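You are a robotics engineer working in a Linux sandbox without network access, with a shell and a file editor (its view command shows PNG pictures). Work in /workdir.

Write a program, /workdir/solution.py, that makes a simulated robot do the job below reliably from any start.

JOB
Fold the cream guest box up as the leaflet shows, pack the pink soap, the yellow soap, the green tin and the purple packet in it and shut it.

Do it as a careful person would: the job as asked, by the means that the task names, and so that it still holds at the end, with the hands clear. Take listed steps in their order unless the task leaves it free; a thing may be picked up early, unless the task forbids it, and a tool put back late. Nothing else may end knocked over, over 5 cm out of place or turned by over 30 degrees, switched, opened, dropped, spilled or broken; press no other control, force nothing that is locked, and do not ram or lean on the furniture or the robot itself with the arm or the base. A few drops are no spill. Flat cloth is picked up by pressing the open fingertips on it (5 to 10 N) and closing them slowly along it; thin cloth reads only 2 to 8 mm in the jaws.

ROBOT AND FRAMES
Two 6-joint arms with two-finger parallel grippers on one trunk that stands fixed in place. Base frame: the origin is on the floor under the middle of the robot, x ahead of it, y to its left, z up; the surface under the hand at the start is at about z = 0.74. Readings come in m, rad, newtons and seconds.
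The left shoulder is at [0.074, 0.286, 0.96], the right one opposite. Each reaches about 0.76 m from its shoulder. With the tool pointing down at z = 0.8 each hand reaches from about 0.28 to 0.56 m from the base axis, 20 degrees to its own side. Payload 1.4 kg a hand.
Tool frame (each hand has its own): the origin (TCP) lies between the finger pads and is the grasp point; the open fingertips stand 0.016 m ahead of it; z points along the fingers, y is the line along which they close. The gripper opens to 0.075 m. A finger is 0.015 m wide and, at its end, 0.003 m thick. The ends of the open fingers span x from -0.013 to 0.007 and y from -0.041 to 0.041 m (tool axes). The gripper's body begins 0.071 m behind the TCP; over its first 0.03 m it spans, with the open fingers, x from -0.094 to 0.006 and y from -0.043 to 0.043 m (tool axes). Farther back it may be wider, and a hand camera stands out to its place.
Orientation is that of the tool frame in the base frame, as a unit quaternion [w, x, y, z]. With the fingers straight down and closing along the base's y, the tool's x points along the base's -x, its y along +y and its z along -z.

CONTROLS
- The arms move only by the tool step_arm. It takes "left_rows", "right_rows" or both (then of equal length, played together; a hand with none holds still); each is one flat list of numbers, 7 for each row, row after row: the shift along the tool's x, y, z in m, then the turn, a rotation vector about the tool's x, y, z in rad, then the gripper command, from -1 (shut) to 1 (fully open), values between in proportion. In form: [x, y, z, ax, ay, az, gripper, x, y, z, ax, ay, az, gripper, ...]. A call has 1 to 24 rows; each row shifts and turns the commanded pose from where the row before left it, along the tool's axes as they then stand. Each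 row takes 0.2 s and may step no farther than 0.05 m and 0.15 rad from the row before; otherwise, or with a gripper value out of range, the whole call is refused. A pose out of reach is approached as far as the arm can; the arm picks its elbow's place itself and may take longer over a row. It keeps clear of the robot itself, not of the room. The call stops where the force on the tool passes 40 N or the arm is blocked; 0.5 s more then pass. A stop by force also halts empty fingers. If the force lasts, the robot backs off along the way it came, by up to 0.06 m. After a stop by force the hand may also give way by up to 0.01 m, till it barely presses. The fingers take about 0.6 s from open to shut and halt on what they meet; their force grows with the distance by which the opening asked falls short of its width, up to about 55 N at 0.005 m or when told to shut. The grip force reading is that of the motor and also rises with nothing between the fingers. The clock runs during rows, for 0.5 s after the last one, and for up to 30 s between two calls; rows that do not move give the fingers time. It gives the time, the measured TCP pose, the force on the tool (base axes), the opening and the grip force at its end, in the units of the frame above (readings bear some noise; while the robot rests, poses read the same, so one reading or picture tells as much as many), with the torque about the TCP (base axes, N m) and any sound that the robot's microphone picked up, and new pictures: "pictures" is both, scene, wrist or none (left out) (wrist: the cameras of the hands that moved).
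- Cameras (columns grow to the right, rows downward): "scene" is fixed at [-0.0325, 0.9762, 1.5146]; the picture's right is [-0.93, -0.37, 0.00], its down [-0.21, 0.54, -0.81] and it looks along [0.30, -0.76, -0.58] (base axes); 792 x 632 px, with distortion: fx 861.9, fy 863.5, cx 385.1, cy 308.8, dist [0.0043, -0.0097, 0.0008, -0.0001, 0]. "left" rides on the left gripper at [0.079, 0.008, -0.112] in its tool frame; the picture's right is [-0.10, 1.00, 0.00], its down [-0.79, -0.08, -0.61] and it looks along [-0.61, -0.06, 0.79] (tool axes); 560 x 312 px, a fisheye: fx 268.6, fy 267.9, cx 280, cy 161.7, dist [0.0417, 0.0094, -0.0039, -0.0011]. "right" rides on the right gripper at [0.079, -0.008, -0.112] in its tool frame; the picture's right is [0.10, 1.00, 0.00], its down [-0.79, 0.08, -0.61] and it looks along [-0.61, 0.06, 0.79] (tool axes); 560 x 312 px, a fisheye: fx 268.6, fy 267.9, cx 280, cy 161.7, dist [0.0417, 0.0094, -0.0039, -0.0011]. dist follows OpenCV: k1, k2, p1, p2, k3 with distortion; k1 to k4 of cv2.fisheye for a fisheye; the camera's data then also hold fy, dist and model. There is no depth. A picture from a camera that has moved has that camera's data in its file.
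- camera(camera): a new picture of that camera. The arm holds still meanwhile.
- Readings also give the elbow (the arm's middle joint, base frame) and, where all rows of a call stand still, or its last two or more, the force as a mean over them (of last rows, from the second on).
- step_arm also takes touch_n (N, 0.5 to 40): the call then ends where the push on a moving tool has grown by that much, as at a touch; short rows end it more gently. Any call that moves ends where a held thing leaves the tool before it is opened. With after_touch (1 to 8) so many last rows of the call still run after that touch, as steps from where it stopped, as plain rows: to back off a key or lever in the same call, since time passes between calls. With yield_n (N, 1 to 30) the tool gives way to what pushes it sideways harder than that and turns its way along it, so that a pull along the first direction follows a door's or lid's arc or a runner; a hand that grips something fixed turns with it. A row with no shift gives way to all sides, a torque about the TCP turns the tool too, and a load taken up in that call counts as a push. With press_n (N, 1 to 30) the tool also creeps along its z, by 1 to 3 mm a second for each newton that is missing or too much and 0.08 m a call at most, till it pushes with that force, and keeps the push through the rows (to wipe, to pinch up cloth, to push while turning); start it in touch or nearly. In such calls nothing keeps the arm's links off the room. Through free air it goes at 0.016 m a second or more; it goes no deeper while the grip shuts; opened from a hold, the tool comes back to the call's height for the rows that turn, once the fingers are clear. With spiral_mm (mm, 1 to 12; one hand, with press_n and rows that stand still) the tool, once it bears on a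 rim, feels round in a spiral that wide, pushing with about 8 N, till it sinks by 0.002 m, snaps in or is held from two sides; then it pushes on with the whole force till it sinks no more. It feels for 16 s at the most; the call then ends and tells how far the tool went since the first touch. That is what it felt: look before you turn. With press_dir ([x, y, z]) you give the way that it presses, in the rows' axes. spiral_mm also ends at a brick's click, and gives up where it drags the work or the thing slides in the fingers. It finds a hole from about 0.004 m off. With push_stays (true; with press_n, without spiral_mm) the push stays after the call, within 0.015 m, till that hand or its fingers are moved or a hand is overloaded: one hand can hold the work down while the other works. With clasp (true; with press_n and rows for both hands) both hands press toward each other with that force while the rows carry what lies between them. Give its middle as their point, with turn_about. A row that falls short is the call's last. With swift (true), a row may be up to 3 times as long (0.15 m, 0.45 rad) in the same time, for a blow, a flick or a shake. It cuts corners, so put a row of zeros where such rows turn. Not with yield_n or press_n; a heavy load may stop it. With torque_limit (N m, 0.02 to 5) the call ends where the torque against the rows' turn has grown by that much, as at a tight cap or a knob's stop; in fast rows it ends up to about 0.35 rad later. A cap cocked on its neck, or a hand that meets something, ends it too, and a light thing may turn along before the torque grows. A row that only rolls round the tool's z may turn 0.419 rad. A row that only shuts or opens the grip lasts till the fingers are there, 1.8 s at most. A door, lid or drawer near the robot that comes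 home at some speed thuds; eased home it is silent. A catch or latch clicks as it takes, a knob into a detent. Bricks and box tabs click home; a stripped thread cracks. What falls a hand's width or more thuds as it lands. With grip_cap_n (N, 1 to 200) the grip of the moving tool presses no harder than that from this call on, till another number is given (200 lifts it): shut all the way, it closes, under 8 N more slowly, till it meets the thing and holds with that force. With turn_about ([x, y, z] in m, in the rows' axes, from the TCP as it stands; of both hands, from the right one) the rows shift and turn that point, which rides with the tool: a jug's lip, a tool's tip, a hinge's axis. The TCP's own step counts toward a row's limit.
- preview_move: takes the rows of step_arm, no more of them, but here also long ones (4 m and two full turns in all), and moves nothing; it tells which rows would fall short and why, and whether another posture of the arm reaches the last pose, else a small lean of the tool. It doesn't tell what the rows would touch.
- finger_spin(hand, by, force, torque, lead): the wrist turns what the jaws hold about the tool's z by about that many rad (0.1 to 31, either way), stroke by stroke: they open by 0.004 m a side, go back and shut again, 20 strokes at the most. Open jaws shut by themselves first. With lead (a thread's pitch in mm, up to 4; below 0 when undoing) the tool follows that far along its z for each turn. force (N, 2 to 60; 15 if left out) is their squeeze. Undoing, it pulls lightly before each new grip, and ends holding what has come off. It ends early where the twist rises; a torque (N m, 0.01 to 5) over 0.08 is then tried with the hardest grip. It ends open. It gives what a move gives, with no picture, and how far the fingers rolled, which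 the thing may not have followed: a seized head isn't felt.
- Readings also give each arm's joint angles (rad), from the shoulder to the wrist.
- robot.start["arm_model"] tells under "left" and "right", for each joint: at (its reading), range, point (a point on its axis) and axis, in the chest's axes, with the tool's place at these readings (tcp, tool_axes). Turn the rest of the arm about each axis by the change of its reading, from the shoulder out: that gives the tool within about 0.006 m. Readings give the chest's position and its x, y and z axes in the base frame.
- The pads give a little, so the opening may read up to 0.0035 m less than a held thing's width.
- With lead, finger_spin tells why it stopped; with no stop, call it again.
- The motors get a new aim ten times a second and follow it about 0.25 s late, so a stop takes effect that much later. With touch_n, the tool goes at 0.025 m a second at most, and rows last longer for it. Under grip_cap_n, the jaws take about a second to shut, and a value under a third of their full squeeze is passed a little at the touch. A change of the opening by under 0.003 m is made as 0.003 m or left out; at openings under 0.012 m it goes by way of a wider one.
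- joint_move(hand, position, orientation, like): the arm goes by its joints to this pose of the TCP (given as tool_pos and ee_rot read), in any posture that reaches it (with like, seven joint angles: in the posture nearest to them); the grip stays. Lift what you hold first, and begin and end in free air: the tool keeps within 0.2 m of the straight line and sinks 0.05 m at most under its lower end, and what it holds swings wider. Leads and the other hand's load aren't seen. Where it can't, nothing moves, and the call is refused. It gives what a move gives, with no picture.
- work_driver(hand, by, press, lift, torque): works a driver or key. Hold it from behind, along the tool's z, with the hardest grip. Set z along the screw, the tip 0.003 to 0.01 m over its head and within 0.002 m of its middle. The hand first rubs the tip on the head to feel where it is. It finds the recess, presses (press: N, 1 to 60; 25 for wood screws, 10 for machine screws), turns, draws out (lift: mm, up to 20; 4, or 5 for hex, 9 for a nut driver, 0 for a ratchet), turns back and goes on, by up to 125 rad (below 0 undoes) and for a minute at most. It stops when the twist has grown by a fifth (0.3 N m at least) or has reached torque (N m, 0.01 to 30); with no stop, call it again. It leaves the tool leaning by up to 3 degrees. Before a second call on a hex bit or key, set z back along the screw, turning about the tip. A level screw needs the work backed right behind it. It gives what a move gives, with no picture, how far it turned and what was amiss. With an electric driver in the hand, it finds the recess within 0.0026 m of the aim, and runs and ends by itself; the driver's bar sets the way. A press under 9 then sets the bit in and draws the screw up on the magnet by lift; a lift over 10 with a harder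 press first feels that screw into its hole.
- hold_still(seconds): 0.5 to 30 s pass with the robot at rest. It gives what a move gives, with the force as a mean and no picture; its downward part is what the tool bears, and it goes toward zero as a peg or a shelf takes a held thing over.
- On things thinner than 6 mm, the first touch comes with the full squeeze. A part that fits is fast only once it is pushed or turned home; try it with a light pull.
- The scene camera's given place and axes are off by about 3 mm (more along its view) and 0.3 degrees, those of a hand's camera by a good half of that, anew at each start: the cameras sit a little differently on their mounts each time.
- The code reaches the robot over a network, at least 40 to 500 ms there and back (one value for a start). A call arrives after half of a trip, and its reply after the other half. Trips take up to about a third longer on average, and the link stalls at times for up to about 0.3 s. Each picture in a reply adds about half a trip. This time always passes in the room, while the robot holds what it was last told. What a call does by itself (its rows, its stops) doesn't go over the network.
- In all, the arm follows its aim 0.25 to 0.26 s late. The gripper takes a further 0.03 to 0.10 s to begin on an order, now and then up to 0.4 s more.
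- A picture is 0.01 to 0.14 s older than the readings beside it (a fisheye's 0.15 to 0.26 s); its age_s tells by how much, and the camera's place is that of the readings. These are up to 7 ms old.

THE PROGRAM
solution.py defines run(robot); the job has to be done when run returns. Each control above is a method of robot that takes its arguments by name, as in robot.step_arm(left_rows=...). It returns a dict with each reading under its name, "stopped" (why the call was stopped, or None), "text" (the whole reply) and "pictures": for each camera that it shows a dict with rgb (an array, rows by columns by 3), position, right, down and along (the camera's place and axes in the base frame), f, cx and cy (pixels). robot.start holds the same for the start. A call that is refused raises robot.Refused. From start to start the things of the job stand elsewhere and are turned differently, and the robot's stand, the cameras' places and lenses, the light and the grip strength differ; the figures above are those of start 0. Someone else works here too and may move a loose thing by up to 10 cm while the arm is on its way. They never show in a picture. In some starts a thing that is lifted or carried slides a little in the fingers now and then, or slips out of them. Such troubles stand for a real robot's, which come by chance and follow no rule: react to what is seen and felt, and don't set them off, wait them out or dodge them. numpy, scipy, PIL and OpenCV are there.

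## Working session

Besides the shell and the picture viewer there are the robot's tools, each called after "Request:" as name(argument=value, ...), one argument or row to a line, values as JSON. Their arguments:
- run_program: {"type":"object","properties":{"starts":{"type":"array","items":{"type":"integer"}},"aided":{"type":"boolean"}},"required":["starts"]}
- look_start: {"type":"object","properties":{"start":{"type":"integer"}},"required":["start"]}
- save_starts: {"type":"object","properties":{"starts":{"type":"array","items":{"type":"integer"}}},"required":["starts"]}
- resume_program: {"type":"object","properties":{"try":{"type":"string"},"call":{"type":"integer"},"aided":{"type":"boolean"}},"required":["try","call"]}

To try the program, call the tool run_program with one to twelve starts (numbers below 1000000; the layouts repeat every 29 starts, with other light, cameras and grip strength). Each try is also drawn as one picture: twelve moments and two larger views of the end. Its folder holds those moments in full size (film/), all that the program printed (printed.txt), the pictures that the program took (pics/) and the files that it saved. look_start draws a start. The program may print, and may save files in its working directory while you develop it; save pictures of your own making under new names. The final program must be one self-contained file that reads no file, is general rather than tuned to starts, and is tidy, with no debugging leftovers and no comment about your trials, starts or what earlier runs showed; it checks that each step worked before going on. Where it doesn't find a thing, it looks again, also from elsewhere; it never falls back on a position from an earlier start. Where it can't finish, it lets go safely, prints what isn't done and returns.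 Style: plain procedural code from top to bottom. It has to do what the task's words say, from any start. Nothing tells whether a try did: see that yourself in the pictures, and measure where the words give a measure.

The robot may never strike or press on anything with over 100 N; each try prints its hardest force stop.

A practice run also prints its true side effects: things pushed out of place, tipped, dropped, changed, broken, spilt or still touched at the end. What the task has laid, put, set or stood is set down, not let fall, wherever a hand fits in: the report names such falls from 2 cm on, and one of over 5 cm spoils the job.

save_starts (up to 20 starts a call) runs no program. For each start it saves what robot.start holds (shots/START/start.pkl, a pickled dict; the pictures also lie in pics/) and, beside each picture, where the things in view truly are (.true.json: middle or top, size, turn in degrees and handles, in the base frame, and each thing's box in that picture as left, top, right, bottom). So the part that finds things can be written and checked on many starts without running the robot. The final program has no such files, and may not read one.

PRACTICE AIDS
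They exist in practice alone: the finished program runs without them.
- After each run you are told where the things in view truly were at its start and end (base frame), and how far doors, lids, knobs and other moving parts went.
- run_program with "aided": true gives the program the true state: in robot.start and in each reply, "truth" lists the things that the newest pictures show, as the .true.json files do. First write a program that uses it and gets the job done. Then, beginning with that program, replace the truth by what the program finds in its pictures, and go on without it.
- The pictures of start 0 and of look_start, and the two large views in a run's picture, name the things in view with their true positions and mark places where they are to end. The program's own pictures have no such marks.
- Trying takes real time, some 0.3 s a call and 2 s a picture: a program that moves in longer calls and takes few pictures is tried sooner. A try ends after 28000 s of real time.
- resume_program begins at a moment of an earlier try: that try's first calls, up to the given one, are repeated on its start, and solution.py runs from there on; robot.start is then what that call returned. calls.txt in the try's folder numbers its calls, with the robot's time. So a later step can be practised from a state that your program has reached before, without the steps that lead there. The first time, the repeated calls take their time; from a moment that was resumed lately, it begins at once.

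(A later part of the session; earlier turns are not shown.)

View /workdir/v/b.jpg

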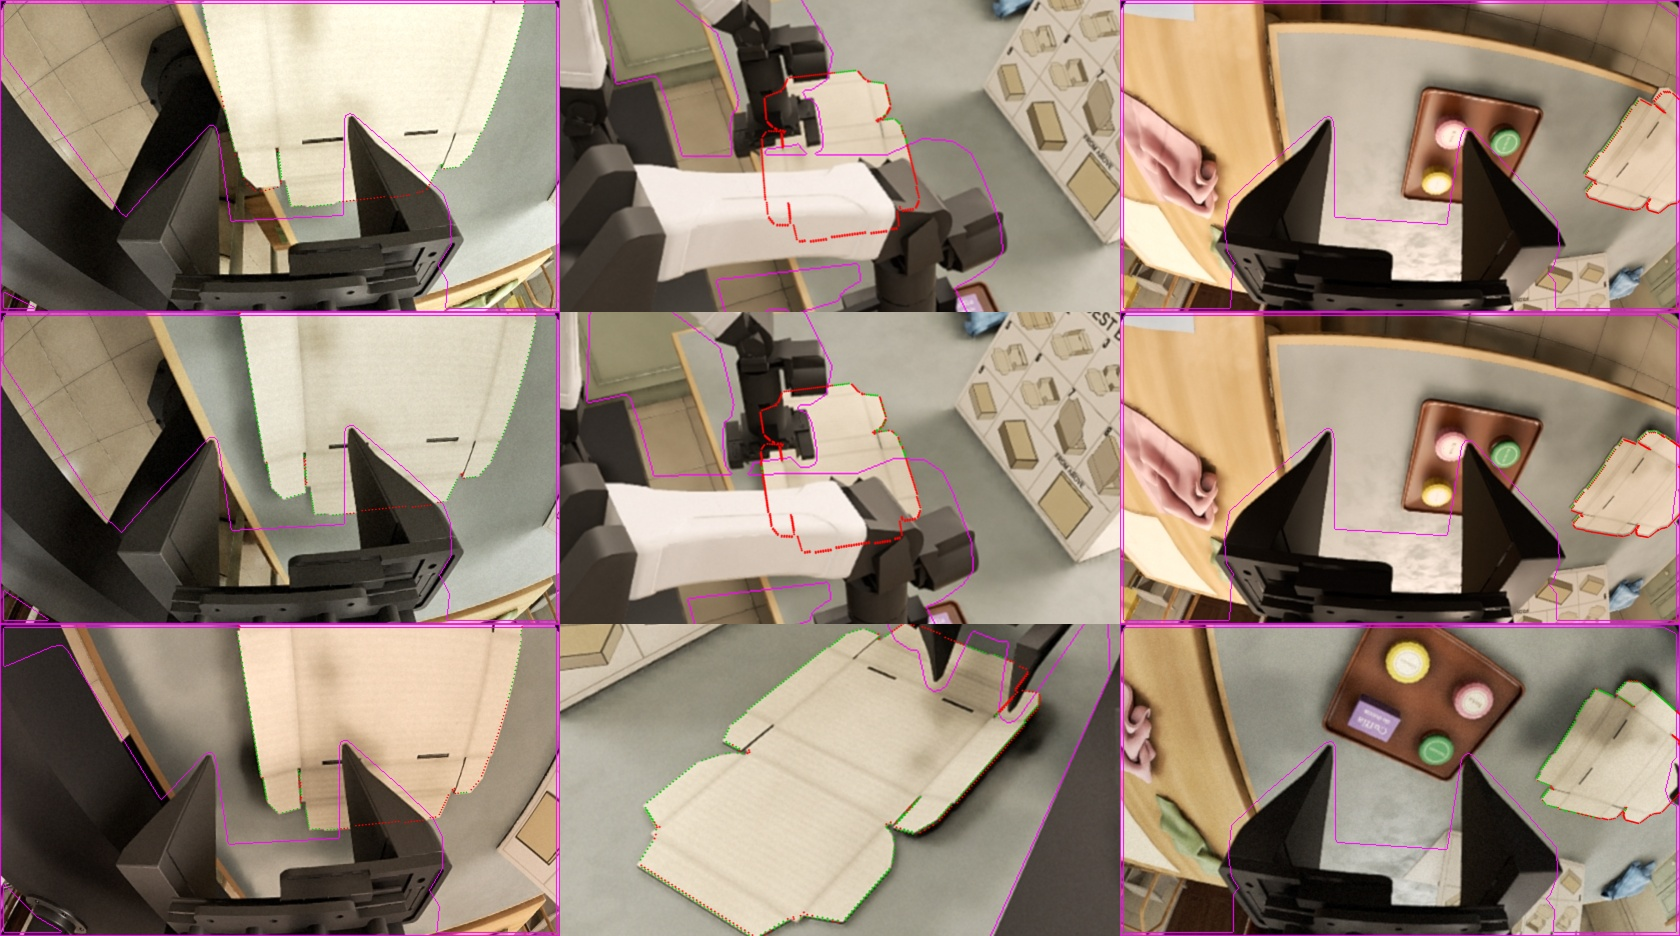

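View /workdir/v/a.jpg

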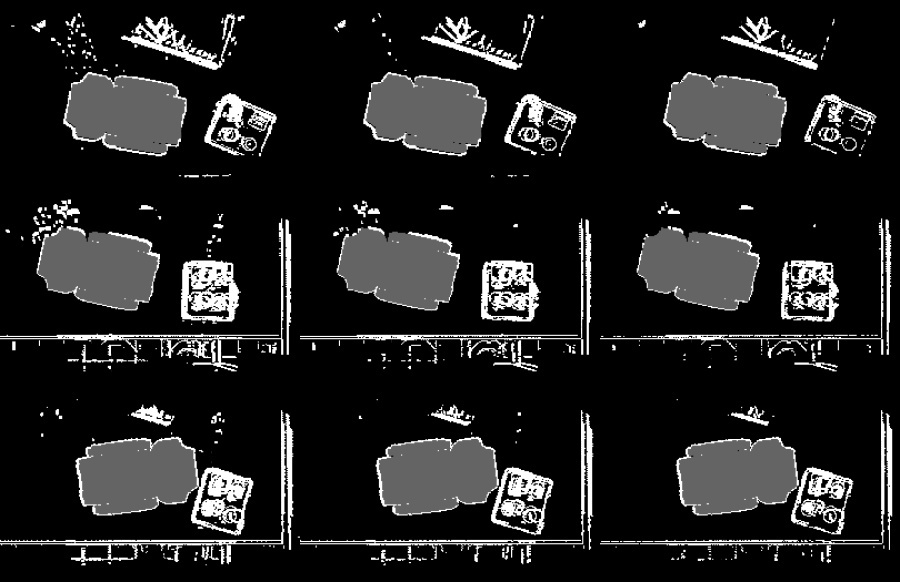

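```bash
cd /workdir && wc -l src/*.py && cat src/10_arms.py src/20_move.py
```

```text
  149 src/10_arms.py
  251 src/20_move.py
  150 src/30_see.py
  229 src/40_box.py
  115 src/50_cal.py
  198 src/60_flaps.py
  170 src/65_place.py
  248 src/70_fold.py
 1510 total
"""Fold the cream guest box from its flat blank, pack the four things in it and shut it.

Lengths are in mm, angles in degrees (joint angles in rad) and forces in N. Heights count from the
table top. The box frame has its origin in the middle of the box's base, with the front wall toward
-y. A fold reads 0 when flat and 90 when the box is shut.
"""
from types import SimpleNamespace

import cv2
import numpy as np
from scipy.ndimage import map_coordinates
from scipy.spatial.transform import Rotation

HANDS = ('left', 'right')
OTHER = {'left': 'right', 'right': 'left'}
TABLE = np.array([0, 0, 740.0])

job = SimpleNamespace()                             # the robot and its latest reading
arms = {hand: SimpleNamespace() for hand in HANDS}  # each arm's model and what it was last told
box = SimpleNamespace()                             # the box's pose and folds, as last seen
room = SimpleNamespace()                            # the table's edge and what stands round the box


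# ---------------------------------------------------------------------------------- rotations

def cos_sin(angle):
    return np.array([np.cos(np.radians(angle)), np.sin(np.radians(angle))])


def rotation(vector):
    return cv2.Rodrigues(np.array(vector, float))[0]


def rotation_vector(matrix):
    return Rotation.from_matrix(matrix).as_rotvec()


def rot_x(angle):
    return rotation([np.radians(angle), 0, 0])


def rot_y(angle):
    return rotation([0, np.radians(angle), 0])


def rot_z(angle):
    return rotation([0, 0, np.radians(angle)])


def wrapped(angle):
    return (angle + 180) % 360 - 180


def unit(vectors):
    return vectors / (np.linalg.norm(vectors, axis=-1, keepdims=True) + 1e-9)


def attitude(heading, lean=0, toward=0):
    """Fingers down, their broad side toward heading; the hand leans over in the direction toward."""
    return rot_z(toward) @ rot_y(lean) @ rot_z(heading - toward) @ np.diag([-1.0, 1, -1])


# ---------------------------------------------------------------------------------- the arms

JOINTS = [0, 1, 3, 4, 5, 6]
MID_POSTURE = np.array([0, 0.5, 1.3, 1.0, 1.57, 0])
LINK_WEIGHT = 9.81 * np.array([1.47, 0.98, 0.47, 0.4, 0.7])
STIFFNESS = np.array([80, 80, 80, 10, 10, 10]) * 1e3    # of the motors, N mm / rad
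FLEX = np.array([0, 0.74, 0.74, 5, 5, 0]) / 1e6         # between motor and link, rad / N mm
PLAY = np.array([1.5, 0.6, 0.5, 0.3, 0, 0]) / 1e3       # half the backlash
LAG = np.array([2.2, 6.5, 5, 3.5, 4, 4.5]) / 1e3        # how far friction holds a motor back


def nominal_chain(start, hand):
    model = start['arm_model'][hand]
    chest = np.array(start['chest axes']).T
    origin = 1e3 * np.array(start['chest position']) - TABLE
    return dict(at=np.array(model['at'])[JOINTS],
                limits=np.array(model['range'])[JOINTS],
                points=1e3 * np.array(model['point'])[JOINTS] @ chest.T + origin,
                axes=unit(np.array(model['axis'])[JOINTS] @ chest.T),
                tcp=1e3 * chest @ model['tcp'] + origin,
                R=Rotation.from_matrix(chest @ np.array(model['tool_axes']).T).as_matrix())


def corrected_chain(chain, errors):
    """The chain with six joint offsets, a shift of its foot and a tilt of its foot."""
    tilt = rotation([errors[9], errors[10], 0])
    foot = chain['points'][0]
    return dict(chain, at=chain['at'] - errors[:6], axes=chain['axes'] @ tilt.T, R=tilt @ chain['R'],
                points=(chain['points'] - foot) @ tilt.T + foot + errors[6:9],
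                tcp=tilt @ (chain['tcp'] - foot) + foot + errors[6:9])


def forward(chain, q):
    """The tool's place and axes, and each joint's point and axis."""
    R, shift = np.eye(3), np.zeros(3)
    points, axes = np.empty((6, 3)), np.empty((6, 3))
    for i, angle in enumerate(q - chain['at']):
        points[i] = R @ chain['points'][i] + shift
        axes[i] = R @ chain['axes'][i]
        R = R @ rotation(chain['axes'][i] * angle)
        shift = points[i] - R @ chain['points'][i]
    return R @ chain['tcp'] + shift, R @ chain['R'], points, axes


def inverse(chain, p, R, q):
    """Joint angles near q for a tool pose, and their least distance from a limit (-9: out of reach)."""
    for _ in range(60):
        p_now, R_now, points, axes = forward(chain, q)
        error = np.r_[p - p_now, 200 * rotation_vector(R @ R_now.T)]
        if np.linalg.norm(error) < 0.02:
            break
        J = np.vstack([np.cross(axes, p_now - points).T, 200 * axes.T])
        step = np.linalg.solve(J.T @ J + 10 * np.eye(6), J.T @ error)
        q = q + step * min(1, 0.4 / np.abs(step).max())
        q[2] = max(q[2], -0.1)
    margin = np.min([q - chain['limits'][:, 0], chain['limits'][:, 1] - q])
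    return q, margin if np.linalg.norm(error) < 1 else -9


def row_of_balls(start, end, radius, count):
    return np.c_[np.linspace(start, end, count), np.full(count, radius)]


def arm_parts(chain, q, gap):
    """The arm as convex groups of balls (x, y, z, radius); the fingers and the palm come first."""
    p, R, points, axes = forward(chain, q)
    sections = ((14, -3, 3), (7, -9, 4), (0, -17, 5.5), (-10, -28, 7.5), (-20, -40, 11.5), (-32, -55, 17),
                (-52, -94, 23))
    hand = [np.vstack([row_of_balls([back + t / 2, side * (gap + t) / 2, z], [6 - t / 2, side * (gap + t) / 2, z],
                                    t / 2, 5) for z, back, t in sections]) for side in (-1, 1)]
    hand += [np.vstack([row_of_balls([-78, y, -80], [-10, y, -80], 19, 4) for y in (-25, 0, 25)]),
             row_of_balls([-44, 0, -165], [-44, 0, -110], 33, 3),
             row_of_balls([-10, 0, -112], [70, 0, -112], 7, 6),
             np.array([[82, 0, -116, 17]])]
    forearm = unit(points[3] - points[2])
    wrist = p + R @ [-44, 0, -165]
    outward = unit(points[4] - wrist)
    return [np.c_[part[:, :3] @ R.T + p, part[:, 3]] for part in hand] + [
        row_of_balls(points[3] + 35 * outward, wrist + 60 * outward, 36, 3),
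        row_of_balls(points[2] + 58 * np.cross(forearm, axes[2]) + 15 * forearm, points[3], 36, 8),
        row_of_balls(0.3 * points[1] + 0.7 * points[2], points[2], 45, 2)]


def shelf_clearance(balls):
    """How far the balls keep from the shelf that carries the arms."""
    beyond = np.maximum(abs(balls[:, :3] - [40, 0, 90]) - [120, 430, 30], 0)
    return (np.linalg.norm(beyond, axis=1) - balls[:, 3]).min()


# ---------------------------------------------------------------------------------- moving

FINGERTIP = np.array([2.0, 0, 16])
NO_PUSH = (0, 0, 0)
WAIT = {}


def to(p=None, R=None, gap=None, push=None):
    """A waypoint in the box frame: fingertip, attitude, opening, force to exert. What is left out stays."""
    values = dict(p=p, R=R, gap=gap, push=push)
    return {name: np.array(value, float) for name, value in values.items() if value is not None}


def read_pose(hand):
    w, x, y, z = job.reading[hand + '_ee_rot']
    return 1e3 * np.array(job.reading[hand + '_tool_pos']) - TABLE, Rotation.from_quat([x, y, z, w]).as_matrix()


def read_gap(hand):
    return 1e3 * job.reading[hand + '_gripper_width']


def link_angles(hand, p, R):
    """The angles of the links while the motors read this tool pose."""
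    near = np.array(job.reading[hand + '_joint angles'])[JOINTS]
    return inverse(arms[hand].nominal, p, R, near)[0] + arms[hand].give


def sag(chain, q):
    """How far the arm's own weight turns each link beyond its motor."""
    _, R, points, axes = forward(chain, q)
    centres = np.array([(points[1] + points[2]) / 2, (points[2] + points[3]) / 2, points[3], points[4],
                        points[5] + 30 * R[:, 2]])
    lever = np.array([LINK_WEIGHT[max(j - 1, 0):] @ (centres[max(j - 1, 0):] - points[j]) for j in range(6)])
    return FLEX * (lever[:, 0] * axes[:, 1] - lever[:, 1] * axes[:, 0])


def set_up(robot):
    job.robot, job.reading, job.clicks = robot, robot.start, 0
    box.pose, box.folds = np.zeros(3), dict.fromkeys(PANELS, 0.0)
    room.scene_camera, room.far_side = {}, np.inf
    for hand, arm in arms.items():
        arm.nominal = arm.chain = nominal_chain(robot.start, hand)
        arm.errors, arm.give, arm.heading = np.zeros(17), np.zeros(6), np.zeros(6)
        p, R = arm.command = read_pose(hand)
        arm.give = sag(arm.nominal, link_angles(hand, p, R))
        arm.q = link_angles(hand, p, R)
        arm.gap, arm.push, arm.finger, arm.squeeze, arm.fell_short = read_gap(hand), np.zeros(3), 0, False, False
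        camera = camera_of(robot.start['pictures'][hand])
        arm.mount = R.T @ (camera['p'] - p), R.T @ camera['R']


def from_box(points, pose):
    return np.asarray(points) @ rot_z(pose[2]).T + [pose[0], pose[1], 0]


def into_box(points, pose):
    return (np.asarray(points) - [pose[0], pose[1], 0]) @ rot_z(pose[2])


def guided_point(hand, gap):
    """The point that waypoints lead: between the fingertips, or the tip of finger -1 or 1."""
    return FINGERTIP + [0, arms[hand].finger * gap / 2, 0]


def tip_at(hand, q, gap):
    p, R = forward(arms[hand].chain, q)[:2]
    return into_box(p + R @ guided_point(hand, gap), box.pose), rot_z(-box.pose[2]) @ R


def aimed_tip(hand):
    return tip_at(hand, arms[hand].q, arms[hand].gap)


def measured_tip(hand):
    return tip_at(hand, link_angles(hand, *read_pose(hand)), read_gap(hand))[0]


def posture(hand, p, R, gap, near, pose):
    """Joint angles and their margin for a waypoint, with the box at this pose."""
    R = rot_z(pose[2]) @ R
    return inverse(arms[hand].chain, from_box(p, pose) - R @ guided_point(hand, gap), R, near)


def best_posture(hand, p, R, gap, pose):
    tries = [posture(hand, p, R, gap, MID_POSTURE + [0, 0, 0, 0, 0, roll], pose) for roll in (-1.2, 1.2)]
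    return max(tries, key=lambda found: found[1])


def can_hold(hand, p, R, pose):
    """Whether the arm reaches a waypoint with ease, clear of its shelf and of what stands behind the box."""
    arm = arms[hand]
    q, margin = best_posture(hand, p, R, 30, pose)
    if margin < 0.1:
        return False
    as_read, truly = (np.vstack(arm_parts(chain, q, 30)[:-1]) for chain in (arm.nominal, arm.chain))
    return (shelf_clearance(as_read) > 14 and shelf_clearance(truly) > 6
            and (truly @ [1, 0, -0.25, 1]).max() < room.far_side)


def motor_row(hand, p, R, gap, push):
    """What to tell the motors so that the soft arm reaches a waypoint and pushes as asked."""
    arm = arms[hand]
    q, margin = posture(hand, p, R, gap, arm.q, box.pose)
    if margin < -0.2:
        raise InterruptedError('out of reach')
    arm.heading = np.clip(arm.heading + (q - arm.q) / 0.004, -1, 1)
    arm.q, arm.gap, arm.push = q, float(gap), push
    _, _, points, axes = forward(arm.chain, q)
    torque = np.cross(axes, from_box(p, box.pose) - points) @ (rot_z(box.pose[2]) @ push)
    arm.give = sag(arm.nominal, q) - FLEX * torque - PLAY * arm.heading
    motors = q - arm.give + torque / STIFFNESS + LAG * arm.heading
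    aim = forward(arm.nominal, np.clip(motors, *(arm.nominal['limits'] + [0.07, -0.07]).T))
    return aim[0], aim[1], -1.0 if arm.squeeze else float(np.clip(gap / 37.5 - 1, -1, 1))


def rows_needed(start, end, speed, turn):
    change = (end['push'] - start['push']) @ start['R']
    angle = np.degrees(np.linalg.norm(rotation_vector(start['R'].T @ end['R'])))
    return int(np.ceil(max(1, np.linalg.norm(end['p'] - start['p']) / speed,
                           angle / turn + 0.6 * np.linalg.norm(change[:2]),
                           np.linalg.norm(change / [2.5, 2.5, 6]))))


def plan_rows(paths, speed, turn):
    now = {hand: to(*aimed_tip(hand), arms[hand].gap, arms[hand].push) for hand in paths}
    rows = {hand: [] for hand in paths}
    for k in range(max(map(len, paths.values()))):
        goal = {hand: {**now[hand], **path[min(k, len(path) - 1)]} for hand, path in paths.items()}
        count = max(rows_needed(now[hand], goal[hand], speed, turn) for hand in paths)
        for hand in paths:
            start, end = now[hand], goal[hand]
            twist = rotation_vector(start['R'].T @ end['R'])
            for s in np.arange(1, count + 1) / count:
                p, gap, push = (start[name] * (1 - s) + end[name] * s for name in ('p', 'gap', 'push'))
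                rows[hand].append(motor_row(hand, p, start['R'] @ rotation(twist * s), gap, push))
        now = goal
    return list(zip(*rows.values()))


def play_rows(hands, rows, options):
    """Send one call's worth of rows and return how many of them are done."""
    numbers = {hand + '_rows': [] for hand in hands}
    sources, done = [], 0
    while len(sources) < 24 and done < len(rows):
        steps = []
        for hand, (p, R, _) in zip(hands, rows[done]):
            p0, R0 = arms[hand].command
            steps.append(np.r_[R0.T @ (p - p0), rotation_vector(R0.T @ R)])
        excess = max(1, *[max(np.linalg.norm(s[:3]) / 49, np.linalg.norm(s[3:]) / 0.149) for s in steps])
        for hand, step, row in zip(hands, np.array(steps) / excess, rows[done]):
            p0, R0 = arms[hand].command
            arms[hand].command = p0 + R0 @ step[:3], R0 @ rotation(step[3:])
            numbers[hand + '_rows'] += [*map(float, step[:3] / 1e3), *map(float, step[3:]), row[2]]
        sources.append(done)
        done += excess == 1
    job.reading = job.robot.step_arm(**numbers, **options)
    text = job.reading['text']
    job.clicks += text.count('click')
    for hand in hands:
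        arms[hand].fell_short |= f'{hand} hand out of reach' in text
    if job.reading['stopped']:
        for hand in hands:
            arms[hand].command = read_pose(hand)
        if 'left the tool' not in text:
            raise InterruptedError(job.reading['stopped'])
        if 'stopped in row ' in text:
            return sources[int(text.split('stopped in row ')[1].split()[0]) - 1]
    return done


def start_afresh(hand):
    """Plan from where the hand really is."""
    arm = arms[hand]
    arm.q, arm.gap, arm.push = link_angles(hand, *read_pose(hand)), read_gap(hand), np.zeros(3)
    arm.squeeze = False


def move_together(paths, speed=36, turn=7.5, **options):
    """Lead hands through their waypoints, by speed and turn a row. A stop raises InterruptedError."""
    try:
        rows = plan_rows(paths, speed, turn)
        while rows:
            rows = rows[play_rows(list(paths), rows, options):]
    except InterruptedError:
        for hand in paths:
            start_afresh(hand)
        raise


def move(hand, *path, **options):
    move_together({hand: path}, **options)


def rise(hand, height):
    x, y, z = aimed_tip(hand)[0]
    if z < height - 1:
        move(hand, to(push=NO_PUSH), to([x, y, height]))


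def renew_command(hand):
    """After a row has fallen short, the robot's commanded pose is unknown: set it to the measured one."""
    try:
        pose, now = read_pose(hand), job.reading
        job.reading = job.robot.joint_move(hand=hand, position=list(now[hand + '_tool_pos']),
                                           orientation=list(now[hand + '_ee_rot']),
                                           like=list(now[hand + '_joint angles']))
    except job.robot.Refused:
        return
    arms[hand].command, arms[hand].fell_short = pose, False
    start_afresh(hand)


def catch_up(hand, tolerance):
    """Friction leaves the hand short of its aim: lead it on, level, till it is there."""
    goal = aimed_tip(hand)[0]
    for _ in range(3):
        missing = (goal - measured_tip(hand)) * [1, 1, 0]
        if np.linalg.norm(missing) < tolerance:
            return
        move(hand, to(aimed_tip(hand)[0] + missing), WAIT, speed=10)


def travel(hand, p, R, gap):
    """Go straight to a waypoint in free air, rolling the wrist the way that its range allows."""
    if arms[hand].fell_short:
        renew_command(hand)
    start, q_start = aimed_tip(hand)[0], arms[hand].q
    q_end = best_posture(hand, p, R, gap, box.pose)[0]
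    between = [to(start * (1 - s) + np.array(p) * s, tip_at(hand, q_start * (1 - s) + q_end * s, gap)[1], gap)
               for s in (0.25, 0.5, 0.75)]
    move(hand, *between, to(p, R, gap))


def let_go(hand):
    """Stop pushing, open a little and draw the fingers back along their length."""
    arms[hand].finger, arms[hand].squeeze = 0, False
    p, R = aimed_tip(hand)
    move(hand, to(push=NO_PUSH), to(gap=min(75, read_gap(hand) + 14)), WAIT, WAIT, to(p - 50 * R[:, 2]),
         speed=12, grip_cap_n=200)


def carefully(hand, step, *details):
    """Carry out a step; if the hand is stopped on the way, take it back so that the step can be tried again."""
    try:
        step(*details)
    except InterruptedError as reason:
        print(f'{step.__name__} was stopped: {reason}')
        let_go(hand)
```

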